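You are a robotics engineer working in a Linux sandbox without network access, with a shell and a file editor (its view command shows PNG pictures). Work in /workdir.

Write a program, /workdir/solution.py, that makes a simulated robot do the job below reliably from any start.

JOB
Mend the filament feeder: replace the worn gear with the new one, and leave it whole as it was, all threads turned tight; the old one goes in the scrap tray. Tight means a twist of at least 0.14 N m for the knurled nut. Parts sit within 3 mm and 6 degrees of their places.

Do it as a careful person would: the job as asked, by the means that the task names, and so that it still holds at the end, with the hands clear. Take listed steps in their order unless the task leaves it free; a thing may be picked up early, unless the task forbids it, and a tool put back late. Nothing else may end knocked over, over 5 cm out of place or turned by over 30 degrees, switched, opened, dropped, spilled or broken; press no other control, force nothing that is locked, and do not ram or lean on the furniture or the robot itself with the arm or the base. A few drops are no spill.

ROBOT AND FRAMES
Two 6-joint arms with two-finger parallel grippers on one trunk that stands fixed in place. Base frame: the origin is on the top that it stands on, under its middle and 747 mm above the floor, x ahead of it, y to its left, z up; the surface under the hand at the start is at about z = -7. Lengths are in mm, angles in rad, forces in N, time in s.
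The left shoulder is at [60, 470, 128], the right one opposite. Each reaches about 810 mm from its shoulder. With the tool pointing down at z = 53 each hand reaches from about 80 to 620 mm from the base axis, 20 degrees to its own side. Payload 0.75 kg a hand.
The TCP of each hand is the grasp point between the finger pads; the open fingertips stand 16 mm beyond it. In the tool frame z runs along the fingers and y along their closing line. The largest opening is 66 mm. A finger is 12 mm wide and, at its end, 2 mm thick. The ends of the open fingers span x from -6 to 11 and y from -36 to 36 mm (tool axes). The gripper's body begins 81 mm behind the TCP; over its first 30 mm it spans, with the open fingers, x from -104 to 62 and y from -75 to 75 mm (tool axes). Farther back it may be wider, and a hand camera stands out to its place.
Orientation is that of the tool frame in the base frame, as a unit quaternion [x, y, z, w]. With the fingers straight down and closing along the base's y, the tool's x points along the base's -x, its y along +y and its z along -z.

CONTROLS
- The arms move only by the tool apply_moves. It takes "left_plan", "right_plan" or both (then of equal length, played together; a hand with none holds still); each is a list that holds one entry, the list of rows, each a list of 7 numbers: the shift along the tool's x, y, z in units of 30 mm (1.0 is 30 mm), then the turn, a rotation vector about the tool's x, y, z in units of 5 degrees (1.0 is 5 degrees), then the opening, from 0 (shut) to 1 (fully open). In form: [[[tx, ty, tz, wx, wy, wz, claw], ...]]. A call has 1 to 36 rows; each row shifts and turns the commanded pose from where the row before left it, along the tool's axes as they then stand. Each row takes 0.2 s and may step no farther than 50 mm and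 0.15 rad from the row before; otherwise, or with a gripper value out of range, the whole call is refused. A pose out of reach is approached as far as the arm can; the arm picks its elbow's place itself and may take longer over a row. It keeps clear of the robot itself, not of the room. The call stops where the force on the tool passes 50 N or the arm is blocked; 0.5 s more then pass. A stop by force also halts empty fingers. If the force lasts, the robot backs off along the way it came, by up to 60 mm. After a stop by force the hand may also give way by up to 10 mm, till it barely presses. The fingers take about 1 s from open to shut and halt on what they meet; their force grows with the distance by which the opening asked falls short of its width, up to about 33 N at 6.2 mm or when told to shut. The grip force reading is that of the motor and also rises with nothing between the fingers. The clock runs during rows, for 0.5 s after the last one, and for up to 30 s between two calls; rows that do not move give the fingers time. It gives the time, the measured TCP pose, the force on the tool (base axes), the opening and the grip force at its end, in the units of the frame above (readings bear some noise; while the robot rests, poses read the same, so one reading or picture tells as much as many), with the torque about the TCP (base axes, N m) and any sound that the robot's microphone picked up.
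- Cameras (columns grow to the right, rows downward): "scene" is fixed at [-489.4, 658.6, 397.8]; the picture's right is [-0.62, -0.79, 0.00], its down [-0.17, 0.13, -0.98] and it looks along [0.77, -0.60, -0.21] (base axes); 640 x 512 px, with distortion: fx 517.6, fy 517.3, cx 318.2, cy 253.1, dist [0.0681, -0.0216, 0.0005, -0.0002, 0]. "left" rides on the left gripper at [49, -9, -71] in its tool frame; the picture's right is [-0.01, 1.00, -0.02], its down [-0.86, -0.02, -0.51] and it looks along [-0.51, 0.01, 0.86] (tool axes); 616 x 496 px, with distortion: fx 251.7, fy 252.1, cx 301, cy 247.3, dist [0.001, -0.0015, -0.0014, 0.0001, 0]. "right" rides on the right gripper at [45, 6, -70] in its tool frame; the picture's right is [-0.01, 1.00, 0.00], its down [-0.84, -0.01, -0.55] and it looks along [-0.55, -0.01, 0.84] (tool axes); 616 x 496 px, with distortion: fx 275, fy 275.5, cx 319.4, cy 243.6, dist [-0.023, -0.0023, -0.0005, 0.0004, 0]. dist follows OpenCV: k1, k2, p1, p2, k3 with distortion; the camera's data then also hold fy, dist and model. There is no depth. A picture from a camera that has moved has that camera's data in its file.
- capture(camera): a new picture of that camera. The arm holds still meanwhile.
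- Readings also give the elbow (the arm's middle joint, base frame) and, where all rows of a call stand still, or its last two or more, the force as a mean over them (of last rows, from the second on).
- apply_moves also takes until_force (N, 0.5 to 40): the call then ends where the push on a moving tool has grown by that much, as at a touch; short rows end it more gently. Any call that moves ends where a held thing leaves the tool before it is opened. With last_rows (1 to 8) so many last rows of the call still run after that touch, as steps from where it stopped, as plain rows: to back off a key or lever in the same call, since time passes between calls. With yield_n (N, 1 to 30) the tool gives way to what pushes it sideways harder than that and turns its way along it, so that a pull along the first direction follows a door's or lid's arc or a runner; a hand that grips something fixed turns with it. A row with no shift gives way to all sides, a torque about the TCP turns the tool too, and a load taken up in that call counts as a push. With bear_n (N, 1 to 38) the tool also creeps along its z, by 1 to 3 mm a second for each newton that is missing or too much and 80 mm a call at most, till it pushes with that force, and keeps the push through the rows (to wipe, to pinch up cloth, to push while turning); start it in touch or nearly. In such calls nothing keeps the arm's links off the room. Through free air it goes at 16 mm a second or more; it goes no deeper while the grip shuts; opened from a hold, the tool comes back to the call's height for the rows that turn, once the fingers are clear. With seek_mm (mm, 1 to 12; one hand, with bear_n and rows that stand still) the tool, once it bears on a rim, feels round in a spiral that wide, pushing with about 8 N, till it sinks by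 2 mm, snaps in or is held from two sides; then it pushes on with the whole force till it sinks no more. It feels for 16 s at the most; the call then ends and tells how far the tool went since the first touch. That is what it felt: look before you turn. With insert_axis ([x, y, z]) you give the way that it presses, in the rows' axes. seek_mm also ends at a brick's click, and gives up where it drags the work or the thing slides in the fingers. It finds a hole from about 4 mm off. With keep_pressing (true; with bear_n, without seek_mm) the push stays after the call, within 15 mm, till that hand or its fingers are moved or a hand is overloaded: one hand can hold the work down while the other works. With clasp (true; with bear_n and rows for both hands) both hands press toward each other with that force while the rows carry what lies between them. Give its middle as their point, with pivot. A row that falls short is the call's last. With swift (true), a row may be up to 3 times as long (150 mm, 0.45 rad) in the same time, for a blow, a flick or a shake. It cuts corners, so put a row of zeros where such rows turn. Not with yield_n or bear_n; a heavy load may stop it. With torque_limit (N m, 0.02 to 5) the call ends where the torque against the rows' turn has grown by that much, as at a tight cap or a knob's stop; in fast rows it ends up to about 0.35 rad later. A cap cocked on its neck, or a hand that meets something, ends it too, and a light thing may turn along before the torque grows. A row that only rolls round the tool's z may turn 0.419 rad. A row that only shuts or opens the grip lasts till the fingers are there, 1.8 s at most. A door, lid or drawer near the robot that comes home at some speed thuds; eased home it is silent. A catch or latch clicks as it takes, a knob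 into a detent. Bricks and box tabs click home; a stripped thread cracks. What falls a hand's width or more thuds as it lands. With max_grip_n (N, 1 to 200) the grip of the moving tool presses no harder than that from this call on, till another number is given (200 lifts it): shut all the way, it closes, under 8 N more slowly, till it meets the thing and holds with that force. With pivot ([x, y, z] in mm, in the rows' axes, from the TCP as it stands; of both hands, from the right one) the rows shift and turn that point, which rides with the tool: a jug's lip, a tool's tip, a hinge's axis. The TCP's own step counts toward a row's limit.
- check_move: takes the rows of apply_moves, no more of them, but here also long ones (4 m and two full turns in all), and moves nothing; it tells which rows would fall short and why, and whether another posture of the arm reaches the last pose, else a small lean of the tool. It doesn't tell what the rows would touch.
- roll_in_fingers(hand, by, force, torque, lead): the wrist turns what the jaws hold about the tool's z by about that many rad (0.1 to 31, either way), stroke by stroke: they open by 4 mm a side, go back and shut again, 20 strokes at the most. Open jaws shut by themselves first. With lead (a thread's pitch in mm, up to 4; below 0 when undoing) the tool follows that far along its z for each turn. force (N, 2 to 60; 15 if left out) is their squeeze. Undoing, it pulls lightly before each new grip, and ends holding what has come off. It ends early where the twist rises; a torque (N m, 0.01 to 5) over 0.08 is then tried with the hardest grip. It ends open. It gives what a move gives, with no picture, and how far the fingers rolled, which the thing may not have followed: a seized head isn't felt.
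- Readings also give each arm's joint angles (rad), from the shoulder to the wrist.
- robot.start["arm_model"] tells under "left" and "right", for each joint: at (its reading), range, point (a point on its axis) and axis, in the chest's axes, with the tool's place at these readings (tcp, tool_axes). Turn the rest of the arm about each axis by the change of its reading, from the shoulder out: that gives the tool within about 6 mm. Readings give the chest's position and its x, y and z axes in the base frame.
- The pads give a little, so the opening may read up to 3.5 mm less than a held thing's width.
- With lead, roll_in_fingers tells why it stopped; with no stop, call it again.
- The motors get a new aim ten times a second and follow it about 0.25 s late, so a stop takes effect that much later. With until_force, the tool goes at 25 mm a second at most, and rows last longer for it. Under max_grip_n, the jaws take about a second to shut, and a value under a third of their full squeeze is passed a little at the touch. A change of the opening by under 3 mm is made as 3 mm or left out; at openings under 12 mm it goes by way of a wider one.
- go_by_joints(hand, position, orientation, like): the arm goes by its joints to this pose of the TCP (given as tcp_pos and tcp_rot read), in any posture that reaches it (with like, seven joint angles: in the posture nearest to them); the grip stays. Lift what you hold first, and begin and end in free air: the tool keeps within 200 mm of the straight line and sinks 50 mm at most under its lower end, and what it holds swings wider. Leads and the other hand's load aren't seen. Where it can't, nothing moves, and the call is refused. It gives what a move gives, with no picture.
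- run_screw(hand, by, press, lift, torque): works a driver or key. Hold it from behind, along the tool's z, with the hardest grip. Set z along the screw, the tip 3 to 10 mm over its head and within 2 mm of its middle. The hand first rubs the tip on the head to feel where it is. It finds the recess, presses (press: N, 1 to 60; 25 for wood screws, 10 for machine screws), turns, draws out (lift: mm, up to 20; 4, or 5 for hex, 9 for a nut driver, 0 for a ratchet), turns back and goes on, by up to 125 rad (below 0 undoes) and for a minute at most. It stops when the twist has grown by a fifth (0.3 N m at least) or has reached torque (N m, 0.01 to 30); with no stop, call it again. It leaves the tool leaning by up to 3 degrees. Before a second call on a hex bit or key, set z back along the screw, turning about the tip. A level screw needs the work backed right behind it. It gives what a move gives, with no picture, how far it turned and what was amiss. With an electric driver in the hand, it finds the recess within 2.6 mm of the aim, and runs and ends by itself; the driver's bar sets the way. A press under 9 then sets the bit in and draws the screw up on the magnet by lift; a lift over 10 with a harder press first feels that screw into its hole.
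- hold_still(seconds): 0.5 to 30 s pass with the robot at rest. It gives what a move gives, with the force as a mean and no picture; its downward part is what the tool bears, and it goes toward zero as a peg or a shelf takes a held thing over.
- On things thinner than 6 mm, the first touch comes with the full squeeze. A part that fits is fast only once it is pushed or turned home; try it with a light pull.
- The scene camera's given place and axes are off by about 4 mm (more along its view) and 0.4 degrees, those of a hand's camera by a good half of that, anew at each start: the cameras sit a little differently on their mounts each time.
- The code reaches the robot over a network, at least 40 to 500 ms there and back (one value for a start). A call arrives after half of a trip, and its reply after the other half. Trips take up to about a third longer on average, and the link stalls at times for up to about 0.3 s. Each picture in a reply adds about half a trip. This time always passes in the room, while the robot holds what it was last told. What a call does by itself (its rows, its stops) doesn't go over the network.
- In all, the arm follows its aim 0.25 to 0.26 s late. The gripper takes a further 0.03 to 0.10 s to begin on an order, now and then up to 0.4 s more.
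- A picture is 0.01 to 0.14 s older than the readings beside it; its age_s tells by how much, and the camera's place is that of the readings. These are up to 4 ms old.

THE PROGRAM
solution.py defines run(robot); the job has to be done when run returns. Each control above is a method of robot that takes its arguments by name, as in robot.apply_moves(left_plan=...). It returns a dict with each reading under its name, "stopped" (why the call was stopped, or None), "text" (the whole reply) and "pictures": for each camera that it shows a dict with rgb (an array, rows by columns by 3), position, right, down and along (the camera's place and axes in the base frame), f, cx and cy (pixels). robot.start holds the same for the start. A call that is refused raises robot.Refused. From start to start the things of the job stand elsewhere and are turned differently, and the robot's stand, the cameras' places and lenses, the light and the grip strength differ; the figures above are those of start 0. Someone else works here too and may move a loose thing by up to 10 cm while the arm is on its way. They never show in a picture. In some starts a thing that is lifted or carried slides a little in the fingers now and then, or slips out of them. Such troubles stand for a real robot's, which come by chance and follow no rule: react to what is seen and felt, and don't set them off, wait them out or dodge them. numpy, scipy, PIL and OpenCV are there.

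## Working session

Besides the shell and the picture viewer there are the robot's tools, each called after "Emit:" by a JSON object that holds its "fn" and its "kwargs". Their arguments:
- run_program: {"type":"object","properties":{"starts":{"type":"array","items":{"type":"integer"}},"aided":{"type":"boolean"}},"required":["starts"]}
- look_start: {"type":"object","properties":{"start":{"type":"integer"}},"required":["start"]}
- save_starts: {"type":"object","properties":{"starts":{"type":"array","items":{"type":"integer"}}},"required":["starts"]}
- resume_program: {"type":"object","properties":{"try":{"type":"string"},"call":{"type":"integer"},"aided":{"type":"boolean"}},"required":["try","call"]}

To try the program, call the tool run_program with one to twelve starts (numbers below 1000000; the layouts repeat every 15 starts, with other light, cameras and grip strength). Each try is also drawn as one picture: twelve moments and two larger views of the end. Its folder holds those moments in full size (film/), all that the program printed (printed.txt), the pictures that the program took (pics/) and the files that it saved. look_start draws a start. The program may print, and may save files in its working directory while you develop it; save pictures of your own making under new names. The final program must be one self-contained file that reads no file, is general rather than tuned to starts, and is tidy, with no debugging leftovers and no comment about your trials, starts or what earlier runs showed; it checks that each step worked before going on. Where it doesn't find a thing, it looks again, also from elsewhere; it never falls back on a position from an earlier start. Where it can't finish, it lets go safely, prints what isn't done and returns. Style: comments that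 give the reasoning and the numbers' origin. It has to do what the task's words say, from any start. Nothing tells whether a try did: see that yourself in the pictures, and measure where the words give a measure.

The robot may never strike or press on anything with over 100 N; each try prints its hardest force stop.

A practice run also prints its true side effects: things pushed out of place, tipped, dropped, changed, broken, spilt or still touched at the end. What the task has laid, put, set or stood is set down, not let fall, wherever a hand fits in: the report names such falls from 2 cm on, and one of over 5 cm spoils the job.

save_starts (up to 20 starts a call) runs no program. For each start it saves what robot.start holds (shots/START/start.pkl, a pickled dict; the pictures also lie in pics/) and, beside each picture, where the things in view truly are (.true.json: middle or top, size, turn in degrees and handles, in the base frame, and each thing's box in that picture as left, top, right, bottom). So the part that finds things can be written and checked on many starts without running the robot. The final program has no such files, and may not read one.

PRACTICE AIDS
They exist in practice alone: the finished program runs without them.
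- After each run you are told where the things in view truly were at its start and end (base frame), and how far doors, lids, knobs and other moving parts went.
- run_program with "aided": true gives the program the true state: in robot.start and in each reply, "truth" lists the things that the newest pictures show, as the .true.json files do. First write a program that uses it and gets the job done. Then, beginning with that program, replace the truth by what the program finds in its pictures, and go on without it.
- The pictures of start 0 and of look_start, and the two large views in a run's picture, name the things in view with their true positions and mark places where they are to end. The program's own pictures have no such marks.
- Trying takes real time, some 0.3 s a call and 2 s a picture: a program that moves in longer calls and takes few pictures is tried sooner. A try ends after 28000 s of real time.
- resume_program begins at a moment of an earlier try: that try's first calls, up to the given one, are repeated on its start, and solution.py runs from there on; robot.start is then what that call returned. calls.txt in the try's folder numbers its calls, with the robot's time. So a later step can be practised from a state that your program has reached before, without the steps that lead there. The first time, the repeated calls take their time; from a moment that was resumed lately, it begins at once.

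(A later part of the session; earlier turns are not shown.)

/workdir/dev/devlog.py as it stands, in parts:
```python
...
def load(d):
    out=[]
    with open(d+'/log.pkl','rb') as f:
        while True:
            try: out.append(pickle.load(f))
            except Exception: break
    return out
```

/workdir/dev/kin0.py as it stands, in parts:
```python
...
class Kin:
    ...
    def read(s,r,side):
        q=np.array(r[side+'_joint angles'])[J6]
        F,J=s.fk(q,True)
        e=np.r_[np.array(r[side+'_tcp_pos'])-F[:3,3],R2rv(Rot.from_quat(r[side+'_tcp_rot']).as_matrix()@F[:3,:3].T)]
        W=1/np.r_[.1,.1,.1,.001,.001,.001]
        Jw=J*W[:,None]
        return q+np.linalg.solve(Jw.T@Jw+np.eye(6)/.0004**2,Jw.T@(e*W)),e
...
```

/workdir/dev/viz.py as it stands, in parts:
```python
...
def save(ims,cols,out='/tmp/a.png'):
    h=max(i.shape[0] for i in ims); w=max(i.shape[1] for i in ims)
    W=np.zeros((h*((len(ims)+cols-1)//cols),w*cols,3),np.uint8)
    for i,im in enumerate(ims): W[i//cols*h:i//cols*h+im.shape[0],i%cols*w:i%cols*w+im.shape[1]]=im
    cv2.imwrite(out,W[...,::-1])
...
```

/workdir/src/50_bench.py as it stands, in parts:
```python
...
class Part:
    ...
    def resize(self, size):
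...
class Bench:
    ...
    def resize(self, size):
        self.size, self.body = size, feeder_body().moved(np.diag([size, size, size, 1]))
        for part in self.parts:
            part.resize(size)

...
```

```bash
cd /workdir && cmp solution.py dev/final_v2.py && grep -c "LOG\|truth\|pickle\|open(" solution.py; grep -n "^import\|^from\|print(" solution.py
```

```text
0
9:import collections
10:import contextlib
11:import copy
12:import functools
13:import itertools
15:import cv2
16:import numpy as np
17:from scipy.optimize import least_squares
18:from scipy.spatial.transform import Rotation
1978:        print(f"Stopped: {trouble}. Not done: {'; '.join(name for name, _ in steps)}.")
```

Emit:
{"fn": "run_program", "kwargs": {"starts": [224,225,226,227,228,229,230,231,232,233,234,235]}}

```text
start 224: the program ran to its end; ended at 1176 s after 648 calls; force stops 0; side effects: none; picture: runs/061_start224/film.png
truly, at the start (base frame, mm): feeder body middle [130.0, 58.0, 44.0], turned 78.0 degrees; new gear middle [157.0, -90.0, 13.0], turned -98.0 degrees; feeder cover middle [130.0, 58.0, 74.0], turned 78.0 degrees; knurled nut middle [122.0, 23.0, 84.0], turned -127.0 degrees; knurled nut middle [137.0, 92.0, 84.0], turned -19.0 degrees; feed knob middle [130.0, 60.0, 87.0], turned 78.0 degrees; worn gear middle [130.0, 60.0, 59.0], turned 78.0 degrees; scrap tray top [197.0, 280.0, 3.0], turned 94.0 degrees; scrap tray middle [197.0, 280.0, 9.0], turned 94.0 degrees; clicker case middle [325.0, 522.0, 10.0], turned -172.0 degrees
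truly, at the end (base frame, mm): feeder body middle [124.0, 66.0, 44.0], turned 80.0 degrees; new gear middle [125.0, 67.0, 59.0], turned -107.0 degrees; feeder cover middle [124.0, 66.0, 74.0], turned 80.0 degrees; knurled nut middle [119.0, 31.0, 83.0], turned 155.0 degrees; knurled nut middle [130.0, 101.0, 83.0], turned -106.0 degrees; feed knob middle [125.0, 68.0, 87.0], turned 82.0 degrees; worn gear middle [198.0, 277.0, 12.0], turned 124.0 degrees; scrap tray top [197.0, 280.0, 3.0], turned 94.0 degrees; scrap tray middle [197.0, 280.0, 9.0], turned 94.0 degrees; parts tray middle [105.0, -137.0, 4.0], turned 81.0 degrees

start 225: the program ran to its end; ended at 1248 s after 670 calls; force stops 0; side effects: none; picture: runs/061_start225/film.png
truly, at the start (base frame, mm): feeder body middle [145.0, -91.0, 40.0], turned -42.0 degrees; new gear middle [249.0, 65.0, 6.0], turned 90.0 degrees; feeder cover middle [145.0, -91.0, 71.0], turned -42.0 degrees; knurled nut middle [117.0, -66.0, 82.0], turned 49.0 degrees; knurled nut middle [173.0, -117.0, 83.0], turned 80.0 degrees; feed knob middle [146.0, -93.0, 85.0], turned -42.0 degrees; scrap tray top [232.0, -267.0, -3.0], turned -109.0 degrees; parts tray middle [286.0, 99.0, -2.0], turned -87.0 degrees; leaflet middle [517.0, -178.0, 125.0], turned -84.0 degrees; scrap tray middle [232.0, -267.0, 3.0], turned -109.0 degrees; toy crab middle [264.0, -610.0, 4.0], turned -18.0 degrees
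truly, at the end (base frame, mm): feeder body middle [145.0, -95.0, 40.0], turned -50.0 degrees; new gear middle [147.0, -96.0, 56.0], turned 130.0 degrees; feeder cover middle [145.0, -96.0, 71.0], turned -50.0 degrees; knurled nut middle [121.0, -66.0, 82.0], turned -48.0 degrees; knurled nut middle [170.0, -123.0, 82.0], turned 24.0 degrees; feed knob middle [147.0, -96.0, 85.0], turned -53.0 degrees; worn gear middle [233.0, -264.0, 7.0], turned -124.0 degrees; scrap tray top [232.0, -267.0, -3.0], turned -109.0 degrees; scrap tray middle [232.0, -267.0, 3.0], turned -109.0 degrees; toy crab middle [264.0, -610.0, 4.0], turned -18.0 degrees; leaflet middle [517.0, -178.0, 125.0], turned -84.0 degrees; parts tray middle [286.0, 99.0, -2.0], turned -87.0 degrees

start 226: the program ran to its end; ended at 1426 s after 693 calls; force stops 0; side effects: none; picture: runs/061_start226/film.png
truly, at the start (base frame, mm): feeder body middle [138.0, 52.0, 40.0], turned 109.0 degrees; idler bearing middle [144.0, 34.0, 51.0], turned 109.0 degrees; new gear middle [249.0, -97.0, 6.0], turned -110.0 degrees; feeder cover middle [138.0, 52.0, 71.0], turned 109.0 degrees; knurled nut middle [150.0, 16.0, 82.0], turned 109.0 degrees; knurled nut middle [126.0, 88.0, 82.0], turned -62.0 degrees; feed knob middle [137.0, 54.0, 85.0], turned 109.0 degrees; worn gear middle [137.0, 54.0, 55.0], turned 109.0 degrees; scrap tray top [22.0, 236.0, -4.0], turned 122.0 degrees; parts tray middle [242.0, -154.0, -3.0], turned 144.0 degrees; scrap tray middle [22.0, 236.0, 2.0], turned 122.0 degrees
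truly, at the end (base frame, mm): feeder body middle [138.0, 51.0, 40.0], turned 107.0 degrees; idler bearing middle [143.0, 34.0, 51.0], turned 107.0 degrees; new gear middle [137.0, 53.0, 55.0], turned -92.0 degrees; feeder cover middle [137.0, 51.0, 71.0], turned 107.0 degrees; knurled nut middle [149.0, 15.0, 82.0], turned -94.0 degrees; knurled nut middle [127.0, 87.0, 82.0], turned -164.0 degrees; feed knob middle [137.0, 53.0, 85.0], turned 108.0 degrees; worn gear middle [22.0, 235.0, 6.0], turned 78.0 degrees; scrap tray top [22.0, 236.0, -4.0], turned 122.0 degrees; parts tray middle [242.0, -154.0, -3.0], turned 144.0 degrees; scrap tray middle [22.0, 236.0, 2.0], turned 122.0 degrees

start 227: the program ran to its end; ended at 1201 s after 676 calls; force stops 0; side effects: none; picture: runs/061_start227/film.png
truly, at the start (base frame, mm): feeder body middle [309.0, -21.0, 39.0], turned -59.0 degrees; idler bearing middle [300.0, -5.0, 50.0], turned -59.0 degrees; new gear middle [195.0, 129.0, 5.0], turned 31.0 degrees; feeder cover middle [309.0, -21.0, 70.0], turned -59.0 degrees; knurled nut middle [290.0, 11.0, 81.0], turned 74.0 degrees; knurled nut middle [329.0, -53.0, 80.0], turned -59.0 degrees; feed knob middle [310.0, -22.0, 84.0], turned -59.0 degrees; worn gear middle [310.0, -22.0, 54.0], turned -59.0 degrees; scrap tray top [165.0, -194.0, -5.0], turned -61.0 degrees; leaflet middle [534.0, 76.0, 124.0], turned -87.0 degrees; parts tray middle [235.0, 178.0, -4.0], turned -68.0 degrees; scrap tray middle [165.0, -194.0, 1.0], turned -61.0 degrees; clicker case middle [231.0, -470.0, 1.0], turned -3.0 degrees; toy crab middle [372.0, -492.0, 3.0], turned 38.0 degrees
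truly, at the end (base frame, mm): feeder body middle [309.0, -23.0, 39.0], turned -62.0 degrees; idler bearing middle [300.0, -7.0, 50.0], turned -62.0 degrees; new gear middle [310.0, -25.0, 54.0], turned 13.0 degrees; feeder cover middle [309.0, -24.0, 70.0], turned -62.0 degrees; knurled nut middle [291.0, 10.0, 80.0], turned 88.0 degrees; knurled nut middle [326.0, -57.0, 80.0], turned -144.0 degrees; feed knob middle [310.0, -25.0, 84.0], turned -69.0 degrees; worn gear middle [166.0, -194.0, 5.0], turned -106.0 degrees; scrap tray top [165.0, -194.0, -5.0], turned -61.0 degrees; clicker case middle [231.0, -470.0, 1.0], turned -3.0 degrees; toy crab middle [372.0, -492.0, 3.0], turned 38.0 degrees; parts tray middle [235.0, 178.0, -4.0], turned -68.0 degrees; scrap tray middle [165.0, -194.0, 1.0], turned -61.0 degrees

start 228: the program ran to its end; ended at 1445 s after 691 calls; force stops 0; side effects: none; picture: runs/061_start228/film.png
truly, at the start (base frame, mm): feeder body middle [169.0, 3.0, 42.0], turned -19.0 degrees; idler bearing middle [152.0, 9.0, 54.0], turned -19.0 degrees; new gear middle [200.0, 222.0, 8.0], turned -145.0 degrees; feeder cover middle [169.0, 3.0, 74.0], turned -19.0 degrees; knurled nut middle [133.0, 15.0, 84.0], turned -19.0 degrees; knurled nut middle [205.0, -9.0, 85.0], turned 153.0 degrees; feed knob middle [171.0, 3.0, 88.0], turned -19.0 degrees; worn gear middle [171.0, 3.0, 58.0], turned -19.0 degrees; scrap tray top [219.0, -164.0, -1.0], turned -101.0 degrees; leaflet middle [523.0, 63.0, 127.0], turned -75.0 degrees; scrap tray middle [219.0, -164.0, 5.0], turned -101.0 degrees; parts tray middle [259.0, 258.0, -1.0], turned -89.0 degrees; toy crab middle [425.0, -395.0, 6.0], turned 42.0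 degrees; clicker case middle [292.0, -438.0, 5.0], turned -29.0 degrees
truly, at the end (base frame, mm): feeder body middle [172.0, 8.0, 42.0], turned -19.0 degrees; idler bearing middle [155.0, 14.0, 54.0], turned -19.0 degrees; new gear middle [174.0, 7.0, 58.0], turned -135.0 degrees; feeder cover middle [173.0, 7.0, 74.0], turned -19.0 degrees; knurled nut middle [137.0, 20.0, 84.0], turned -178.0 degrees; knurled nut middle [208.0, -5.0, 84.0], turned 57.0 degrees; feed knob middle [174.0, 7.0, 88.0], turned -21.0 degrees; worn gear middle [219.0, -166.0, 9.0], turned -116.0 degrees; scrap tray top [219.0, -164.0, -1.0], turned -101.0 degrees; clicker case middle [292.0, -438.0, 5.0], turned -29.0 degrees; toy crab middle [425.0, -395.0, 6.0], turned 42.0 degrees; parts tray middle [259.0, 258.0, -1.0], turned -89.0 degrees; scrap tray middle [219.0, -164.0, 5.0], turned -101.0 degrees

start 229: the program ran to its end; ended at 1378 s after 737 calls; force stops 0; side effects: none; picture: runs/061_start229/film.png
truly, at the start (base frame, mm): feeder body middle [151.0, 99.0, 38.0], turned 81.0 degrees; idler bearing middle [148.0, 82.0, 49.0], turned 81.0 degrees; new gear middle [95.0, -96.0, 5.0], turned -50.0 degrees; feeder cover middle [151.0, 99.0, 69.0], turned 81.0 degrees; knurled nut middle [145.0, 63.0, 79.0], turned 81.0 degrees; knurled nut middle [156.0, 135.0, 79.0], turned -17.0 degrees; feed knob middle [151.0, 101.0, 82.0], turned 81.0 degrees; worn gear middle [151.0, 101.0, 53.0], turned 81.0 degrees; scrap tray top [35.0, 276.0, -4.0], turned 98.0 degrees; scrap tray middle [35.0, 276.0, 1.0], turned 98.0 degrees
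truly, at the end (base frame, mm): feeder body middle [145.0, 110.0, 38.0], turned 73.0 degrees; idler bearing middle [140.0, 93.0, 49.0], turned 73.0 degrees; new gear middle [146.0, 112.0, 53.0], turned -36.0 degrees; feeder cover middle [145.0, 111.0, 69.0], turned 73.0 degrees; knurled nut middle [135.0, 76.0, 79.0], turned -145.0 degrees; knurled nut middle [156.0, 145.0, 79.0], turned 125.0 degrees; feed knob middle [146.0, 112.0, 82.0], turned 73.0 degrees; worn gear middle [36.0, 273.0, 5.0], turned 82.0 degrees; scrap tray top [35.0, 276.0, -4.0], turned 98.0 degrees; scrap tray middle [35.0, 276.0, 1.0], turned 98.0 degrees

start 230: the program ran to its end; ended at 1149 s after 659 calls; force stops 0; side effects: none; picture: runs/061_start230/film.png
truly, at the start (base frame, mm): feeder body middle [124.0, -91.0, 46.0], turned 64.0 degrees; idler bearing middle [116.0, -107.0, 58.0], turned 64.0 degrees; new gear middle [11.0, -158.0, 12.0], turned 90.0 degrees; feeder cover middle [124.0, -91.0, 77.0], turned 64.0 degrees; knurled nut middle [107.0, -124.0, 88.0], turned 173.0 degrees; knurled nut middle [140.0, -57.0, 87.0], turned 64.0 degrees; feed knob middle [125.0, -89.0, 91.0], turned 64.0 degrees; worn gear middle [125.0, -89.0, 61.0], turned 64.0 degrees; scrap tray top [231.0, 27.0, 3.0], turned 49.0 degrees; toy crab middle [326.0, 383.0, 11.0], turned 172.0 degrees; clicker case middle [417.0, 273.0, 9.0], turned 109.0 degrees
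truly, at the end (base frame, mm): feeder body middle [126.0, -96.0, 46.0], turned 62.0 degrees; idler bearing middle [117.0, -112.0, 58.0], turned 62.0 degrees; new gear middle [127.0, -94.0, 61.0], turned 107.0 degrees; feeder cover middle [126.0, -97.0, 77.0], turned 62.0 degrees; knurled nut middle [108.0, -129.0, 87.0], turned 170.0 degrees; knurled nut middle [143.0, -63.0, 87.0], turned -54.0 degrees; feed knob middle [127.0, -94.0, 91.0], turned 65.0 degrees; worn gear middle [230.0, 25.0, 12.0], turned 63.0 degrees; scrap tray top [231.0, 28.0, 3.0], turned 49.0 degrees; toy crab middle [326.0, 383.0, 11.0], turned 172.0 degrees; clicker case middle [417.0, 273.0, 9.0], turned 109.0 degrees

start 231: the program ran to its end; ended at 1430 s after 741 calls; force stops 0; side effects: none; picture: runs/061_start231/film.png
truly, at the start (base frame, mm): feeder body middle [152.0, 5.0, 36.0], turned -24.0 degrees; idler bearing middle [137.0, 12.0, 47.0], turned -24.0 degrees; new gear middle [211.0, 192.0, 4.0], turned 82.0 degrees; feeder cover middle [152.0, 5.0, 66.0], turned -24.0 degrees; knurled nut middle [120.0, 19.0, 77.0], turned 121.0 degrees; knurled nut middle [185.0, -10.0, 76.0], turned -24.0 degrees; feed knob middle [154.0, 4.0, 79.0], turned -24.0 degrees; worn gear middle [154.0, 4.0, 51.0], turned -24.0 degrees; scrap tray top [271.0, -137.0, -6.0], turned -77.0 degrees; scrap tray middle [271.0, -137.0, 1.0], turned -77.0 degrees; leaflet middle [521.0, 61.0, 123.0], turned -72.0 degrees; parts tray middle [252.0, 219.0, -4.0], turned -80.0 degrees
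truly, at the end (base frame, mm): feeder body middle [153.0, 9.0, 36.0], turned -15.0 degrees; idler bearing middle [136.0, 14.0, 47.0], turned -15.0 degrees; new gear middle [155.0, 8.0, 51.0], turned 99.0 degrees; feeder cover middle [153.0, 10.0, 66.0], turned -15.0 degrees; knurled nut middle [119.0, 18.0, 76.0], turned -157.0 degrees; knurled nut middle [188.0, 0.0, 76.0], turned -18.0 degrees; feed knob middle [155.0, 9.0, 79.0], turned -16.0 degrees; worn gear middle [273.0, -136.0, 4.0], turned -121.0 degrees; scrap tray top [271.0, -137.0, -6.0], turned -77.0 degrees; clicker case middle [214.0, -410.0, 2.0], turned -23.0 degrees; toy crab middle [420.0, -507.0, 1.0], turned 41.0 degrees; parts tray middle [252.0, 219.0, -4.0], turned -80.0 degrees; scrap tray middle [271.0, -137.0, 1.0], turned -77.0 degrees

start 232: the program ran to its end; ended at 1322 s after 684 calls; force stops 0; side effects: none; picture: runs/061_start232/film.png
truly, at the start (base frame, mm): feeder body middle [196.0, 55.0, 43.0], turned -171.0 degrees; idler bearing middle [215.0, 58.0, 54.0], turned -171.0 degrees; new gear middle [268.0, -82.0, 9.0], turned -75.0 degrees; feeder cover middle [196.0, 55.0, 74.0], turned -171.0 degrees; knurled nut middle [234.0, 61.0, 85.0], turned -171.0 degrees; knurled nut middle [159.0, 49.0, 85.0], turned 93.0 degrees; feed knob middle [194.0, 55.0, 88.0], turned -171.0 degrees; worn gear middle [194.0, 55.0, 58.0], turned -171.0 degrees; parts tray middle [256.0, -156.0, 0.0], turned 125.0 degrees; scrap tray middle [34.0, 174.0, 4.0], turned 137.0 degrees
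truly, at the end (base frame, mm): feeder body middle [196.0, 58.0, 43.0], turned -171.0 degrees; idler bearing middle [214.0, 61.0, 54.0], turned -171.0 degrees; new gear middle [194.0, 57.0, 58.0], turned -126.0 degrees; feeder cover middle [196.0, 57.0, 74.0], turned -171.0 degrees; knurled nut middle [233.0, 64.0, 85.0], turned 88.0 degrees; knurled nut middle [159.0, 52.0, 85.0], turned 38.0 degrees; feed knob middle [194.0, 58.0, 88.0], turned -167.0 degrees; worn gear middle [35.0, 172.0, 8.0], turned 121.0 degrees; scrap tray top [34.0, 174.0, -2.0], turned 137.0 degrees; parts tray middle [256.0, -156.0, 0.0], turned 125.0 degrees

start 233: the program ran to its end; ended at 1253 s after 691 calls; force stops 0; side effects: none; picture: runs/061_start233/film.png
truly, at the start (base frame, mm): feeder body middle [134.0, -70.0, 38.0], turned 10.0 degrees; idler bearing middle [117.0, -73.0, 49.0], turned 10.0 degrees; new gear middle [-3.0, -173.0, 5.0], turned -91.0 degrees; feeder cover middle [134.0, -70.0, 68.0], turned 10.0 degrees; knurled nut middle [98.0, -76.0, 78.0], turned 10.0 degrees; knurled nut middle [170.0, -64.0, 79.0], turned 108.0 degrees; feed knob middle [136.0, -70.0, 81.0], turned 10.0 degrees; worn gear middle [136.0, -70.0, 53.0], turned 10.0 degrees; scrap tray top [252.0, 13.0, -5.0], turned 28.0 degrees; toy crab middle [390.0, 381.0, 3.0], turned 80.0 degrees; clicker case middle [485.0, 311.0, 2.0], turned 128.0 degrees
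truly, at the end (base frame, mm): feeder body middle [126.0, -62.0, 38.0], turned 0.0 degrees; idler bearing middle [109.0, -62.0, 49.0], turned 0.0 degrees; new gear middle [128.0, -62.0, 53.0], turned -45.0 degrees; feeder cover middle [126.0, -62.0, 68.0], turned 0.0 degrees; knurled nut middle [90.0, -62.0, 78.0], turned 110.0 degrees; knurled nut middle [163.0, -62.0, 78.0], turned -92.0 degrees; feed knob middle [128.0, -62.0, 81.0], turned 1.0 degrees; worn gear middle [251.0, 9.0, 4.0], turned -107.0 degrees; scrap tray top [252.0, 13.0, -5.0], turned 28.0 degrees; toy crab middle [390.0, 381.0, 3.0], turned 80.0 degrees; clicker case middle [485.0, 311.0, 2.0], turned 128.0 degrees

start 234: the program ran to its end; ended at 1364 s after 649 calls; force stops 0; side effects: none; picture: runs/061_start234/film.png
truly, at the start (base frame, mm): feeder body middle [317.0, -67.0, 38.0], turned -50.0 degrees; idler bearing middle [305.0, -53.0, 49.0], turned -50.0 degrees; new gear middle [192.0, 120.0, 4.0], turned -16.0 degrees; feeder cover middle [317.0, -67.0, 69.0], turned -50.0 degrees; knurled nut middle [292.0, -39.0, 80.0], turned 171.0 degrees; knurled nut middle [341.0, -95.0, 79.0], turned 54.0 degrees; feed knob middle [318.0, -69.0, 82.0], turned -50.0 degrees; worn gear middle [318.0, -69.0, 53.0], turned -50.0 degrees; parts tray middle [235.0, 132.0, -5.0], turned -94.0 degrees; scrap tray middle [228.0, -288.0, 0.0], turned -70.0 degrees; leaflet middle [545.0, -114.0, 123.0], turned -84.0 degrees; toy crab middle [334.0, -534.0, 2.0], turned -29.0 degrees; clicker case middle [244.0, -558.0, 0.0], turned -46.0 degrees
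truly, at the end (base frame, mm): feeder body middle [311.0, -65.0, 38.0], turned -48.0 degrees; idler bearing middle [299.0, -52.0, 49.0], turned -48.0 degrees; new gear middle [312.0, -67.0, 53.0], turned 26.0 degrees; feeder cover middle [311.0, -65.0, 68.0], turned -49.0 degrees; knurled nut middle [286.0, -38.0, 79.0], turned -161.0 degrees; knurled nut middle [336.0, -93.0, 79.0], turned 42.0 degrees; feed knob middle [312.0, -67.0, 82.0], turned -48.0 degrees; worn gear middle [230.0, -288.0, 4.0], turned -130.0 degrees; scrap tray top [228.0, -288.0, -6.0], turned -70.0 degrees; scrap tray middle [228.0, -288.0, 0.0], turned -70.0 degrees; toy crab middle [334.0, -534.0, 2.0], turned -29.0 degrees; clicker case middle [244.0, -558.0, 0.0], turned -46.0 degrees; parts tray middle [235.0, 132.0, -5.0], turned -94.0 degrees; leaflet middle [545.0, -114.0, 123.0], turned -84.0 degrees

start 235: the program ran to its end; ended at 1187 s after 660 calls; force stops 0; side effects: none; picture: runs/061_start235/film.png
truly, at the start (base frame, mm): feeder body middle [120.0, -50.0, 42.0], turned -81.0 degrees; idler bearing middle [117.0, -32.0, 54.0], turned -81.0 degrees; new gear middle [263.0, 63.0, 8.0], turned 166.0 degrees; feeder cover middle [120.0, -50.0, 74.0], turned -81.0 degrees; knurled nut middle [114.0, -12.0, 84.0], turned 130.0 degrees; knurled nut middle [126.0, -87.0, 84.0], turned -81.0 degrees; feed knob middle [121.0, -52.0, 87.0], turned -81.0 degrees; worn gear middle [121.0, -52.0, 58.0], turned -81.0 degrees; scrap tray top [194.0, -273.0, -2.0], turned -124.0 degrees; parts tray middle [296.0, 121.0, -1.0], turned -78.0 degrees; leaflet middle [531.0, 26.0, 127.0], turned -89.0 degrees; scrap tray middle [194.0, -273.0, 4.0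], turned -124.0 degrees; toy crab middle [391.0, -561.0, 6.0], turned 48.0 degrees; clicker case middle [204.0, -576.0, 5.0], turned 39.0 degrees
truly, at the end (base frame, mm): feeder body middle [119.0, -46.0, 42.0], turned -84.0 degrees; idler bearing middle [117.0, -28.0, 54.0], turned -84.0 degrees; new gear middle [119.0, -48.0, 58.0], turned 141.0 degrees; feeder cover middle [119.0, -46.0, 73.0], turned -84.0 degrees; knurled nut middle [115.0, -8.0, 84.0], turned 78.0 degrees; knurled nut middle [123.0, -83.0, 84.0], turned 175.0 degrees; feed knob middle [119.0, -48.0, 87.0], turned -86.0 degrees; worn gear middle [195.0, -275.0, 8.0], turned -123.0 degrees; scrap tray top [194.0, -273.0, -2.0], turned -124.0 degrees; scrap tray middle [194.0, -273.0, 4.0], turned -124.0 degrees; toy crab middle [391.0, -561.0, 6.0], turned 48.0 degrees; clicker case middle [204.0, -576.0, 5.0], turned 39.0 degrees; parts tray middle [296.0, 121.0, -1.0], turned -78.0 degrees
```

```bash
cd /workdir && python - <<'E'
import glob,json,numpy as np
from PIL import Image, ImageDraw
ends=[]
for d in sorted(glob.glob('runs/061_*')):
    f=sorted(glob.glob(d+'/pics/*.json'),key=lambda p:(int(p.split('/')[-1].split('_')[0]),p))
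    J=[json.load(open(p)) for p in f]
    # one letter per picture by camera height: t = at the table, m = look at a loose part, f = at the feeder, H = high
    s=''.join('t' if j['position'][2]<128 else 'm' if j['position'][2]<150 else 'f' if j['position'][2]<205 else 'H' for j in J[23:])
    import re
    s=re.sub(r'f{5,}','F',s)
    print(d[-3:],len(f),len(open(d+'/printed.txt').read()),s)
    ends.append((d[-3:],f[-2][:-4]+'png',f[-1][:-4]+'png'))
W=Image.new('RGB',(330*6,266*4))
for i,(n,a,b) in enumerate(ends):
    for k,p in enumerate((a,b)):
        im=Image.open(p).convert('RGB').crop((108,0,508,322)).resize((330,266)); ImageDraw.Draw(im).text((4,4),n,fill=(0,255,0))
        W.paste(im,(330*((2*i+k)%6),266*((2*i+k)//6)))
W.save('/tmp/ends.png')
E
```

```text
224 111 0 fffttFttFttfffttfffHmtHttffttffttFttFttffHH
225 121 0 fffttFttFttfffttfmfHttHttffttffttFttFttffHH
226 117 0 fffttFttFttfffttfmfHttHttffttffttFttFttffHH
227 114 0 fffttFttFttfffttfmfHttHttffttffttFttFttffHH
228 111 0 fffttFttFttfffttfmfHttHttHfttffttFttFttffHH
229 118 0 fffttFttFttfffttfmfHttHffmttffttffttFttFttffHH
230 120 0 fffttFttFttfffttfmfHttHttHfttffttFttFttffHH
231 120 0 HmmmfffttFttFttfmfttfmfHttHttffttffttFttFttffHH
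232 123 0 fffttFttFttfffttfffHttHttHftmmmHmmtttffttFttFttffHH
233 116 0 fffttFttFttfffttfmfHttHttffttffttFttFttffHH
234 111 0 fffttFttFttfffttfmfHttHttffttffttFttFttffHH
235 118 0 fffttFttFttfffttfffHmtHttffttffttFttFttHfHH
```

View /tmp/ends.png

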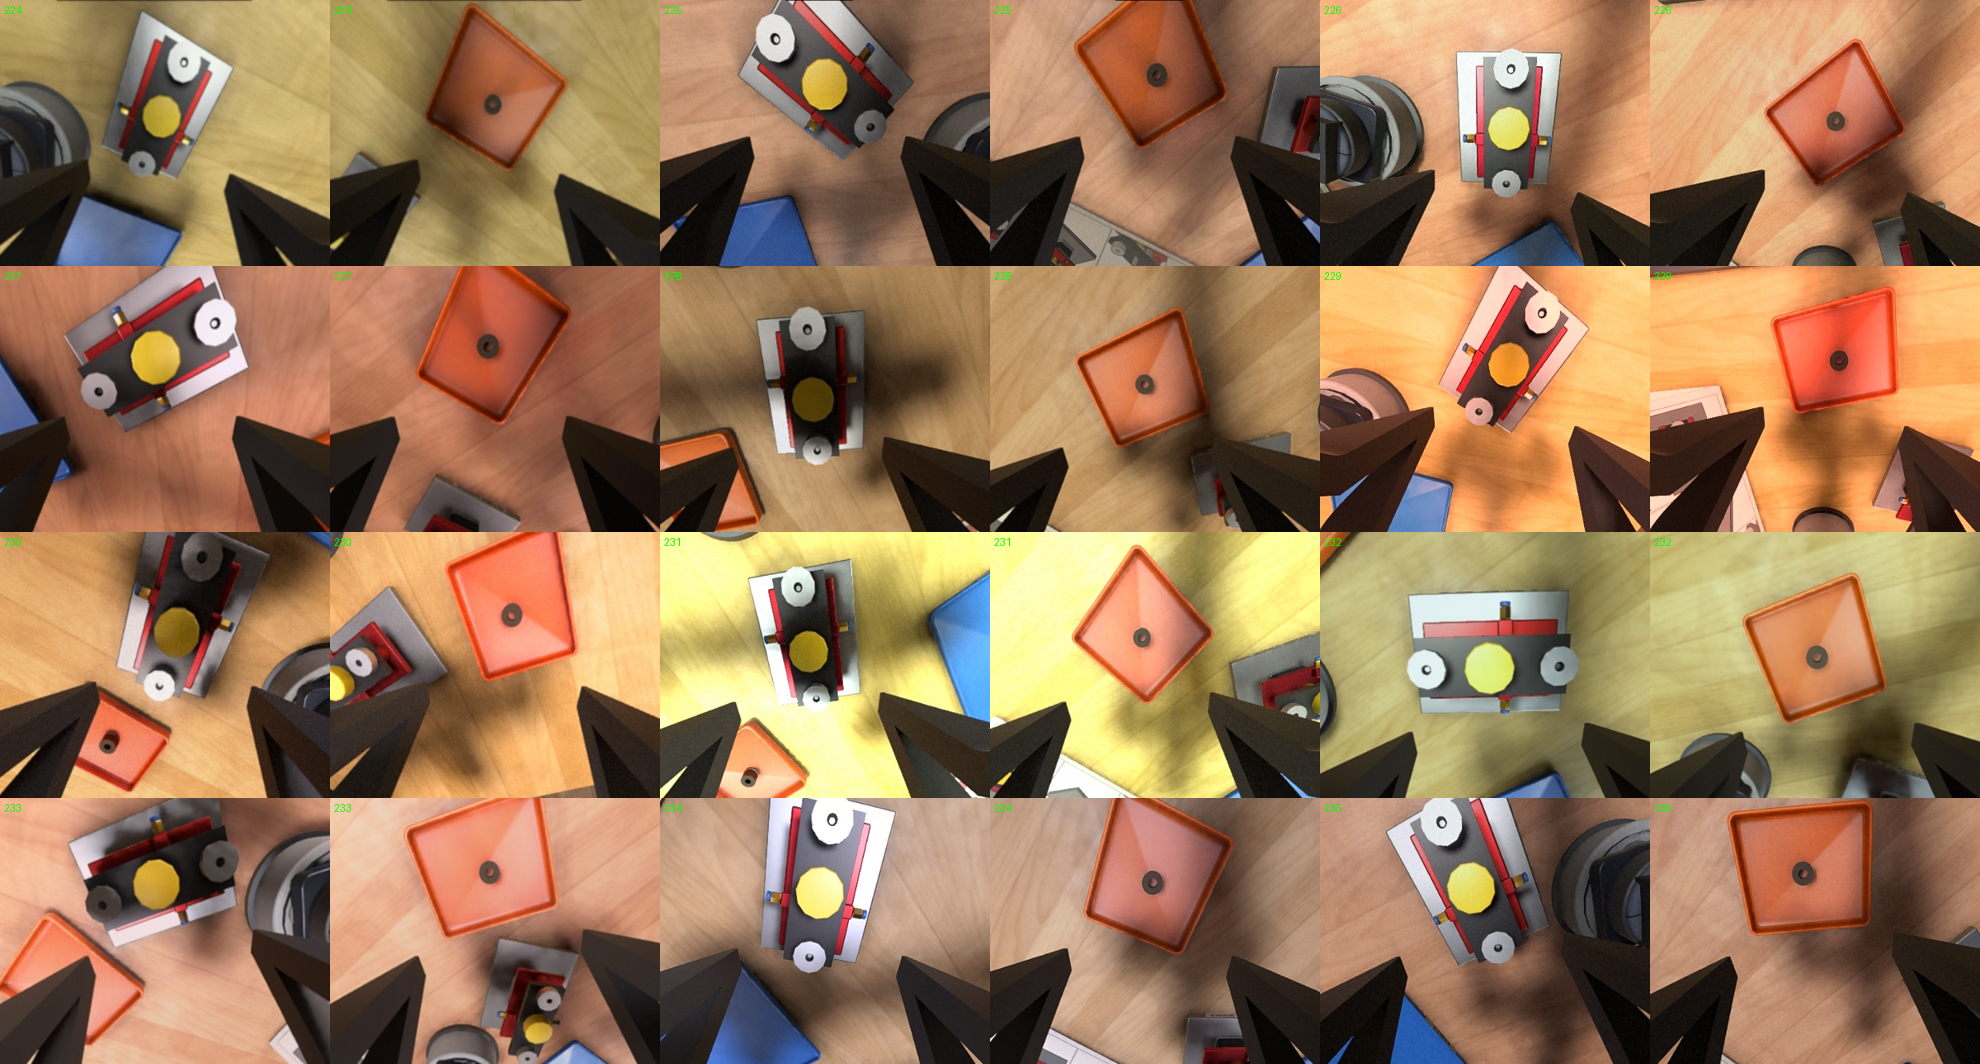

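```bash
cd /workdir && python - <<'E'
import glob,json
from PIL import Image, ImageDraw
def files(n):
    f=sorted(glob.glob(f'runs/061_start{n}/pics/*.json'),key=lambda p:(int(p.split('/')[-1].split('_')[0]),p))
    s=''.join('t' if z<128 else 'm' if z<150 else 'f' if z<205 else 'H' for z in [json.load(open(p))['position'][2] for p in f])
    return f,s
L=[]
f,s=files(229); i=s.index('HffmttF'.replace('F','ff'),30); L+=[(229,p) for p in f[i:i+8]]
f,s=files(231); L+=[(231,p) for p in f[19:27]]
f,s=files(232); i=s.index('tmmmHmm',30); L+=[(232,p) for p in f[i-13:i-11]+f[i-2:i+12]]
W=Image.new('RGB',(250*8,200*4))
for k,(n,p) in enumerate(L):
    im=Image.open(p[:-4]+'png').convert('RGB').resize((250,200)); ImageDraw.Draw(im).text((4,4),f"{n} {p.split('/')[-1][:-5]}",fill=(0,255,0))
    W.paste(im,(250*(k%8),200*(k//8)))
W.save('/tmp/x.png')
E
cmp solution.py dev/final_v2.py && cmp solution.py runs/061_start224/solution.py && echo final is the tested file
```

```text
final is the tested file
```

View /tmp/x.png

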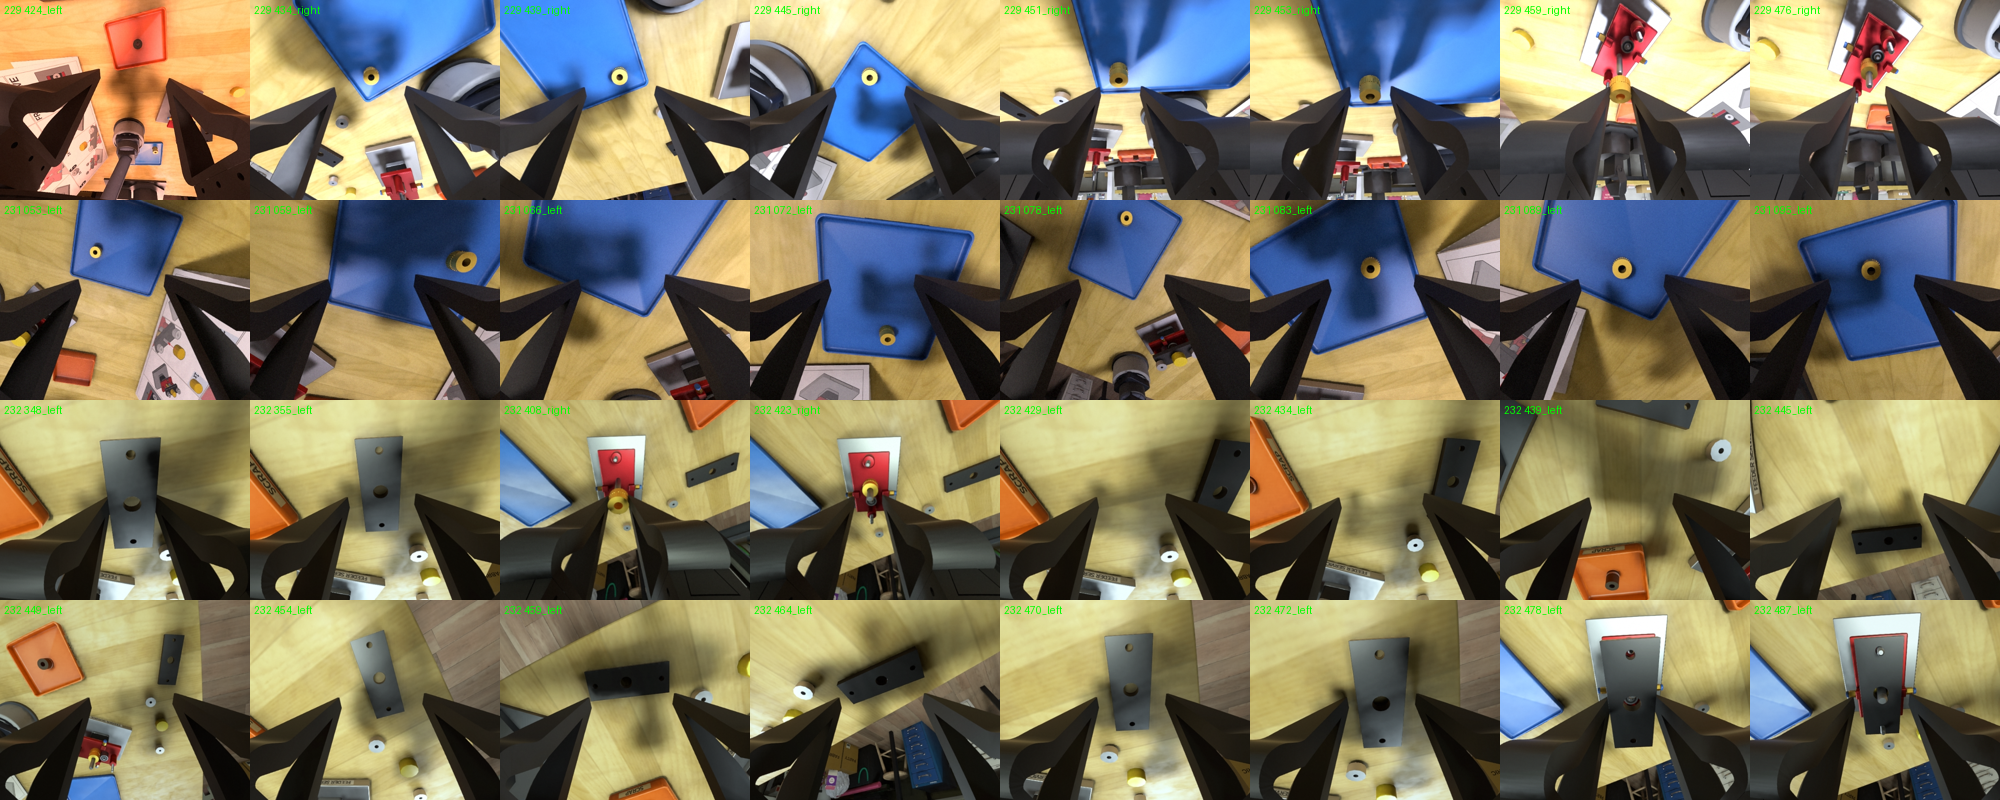

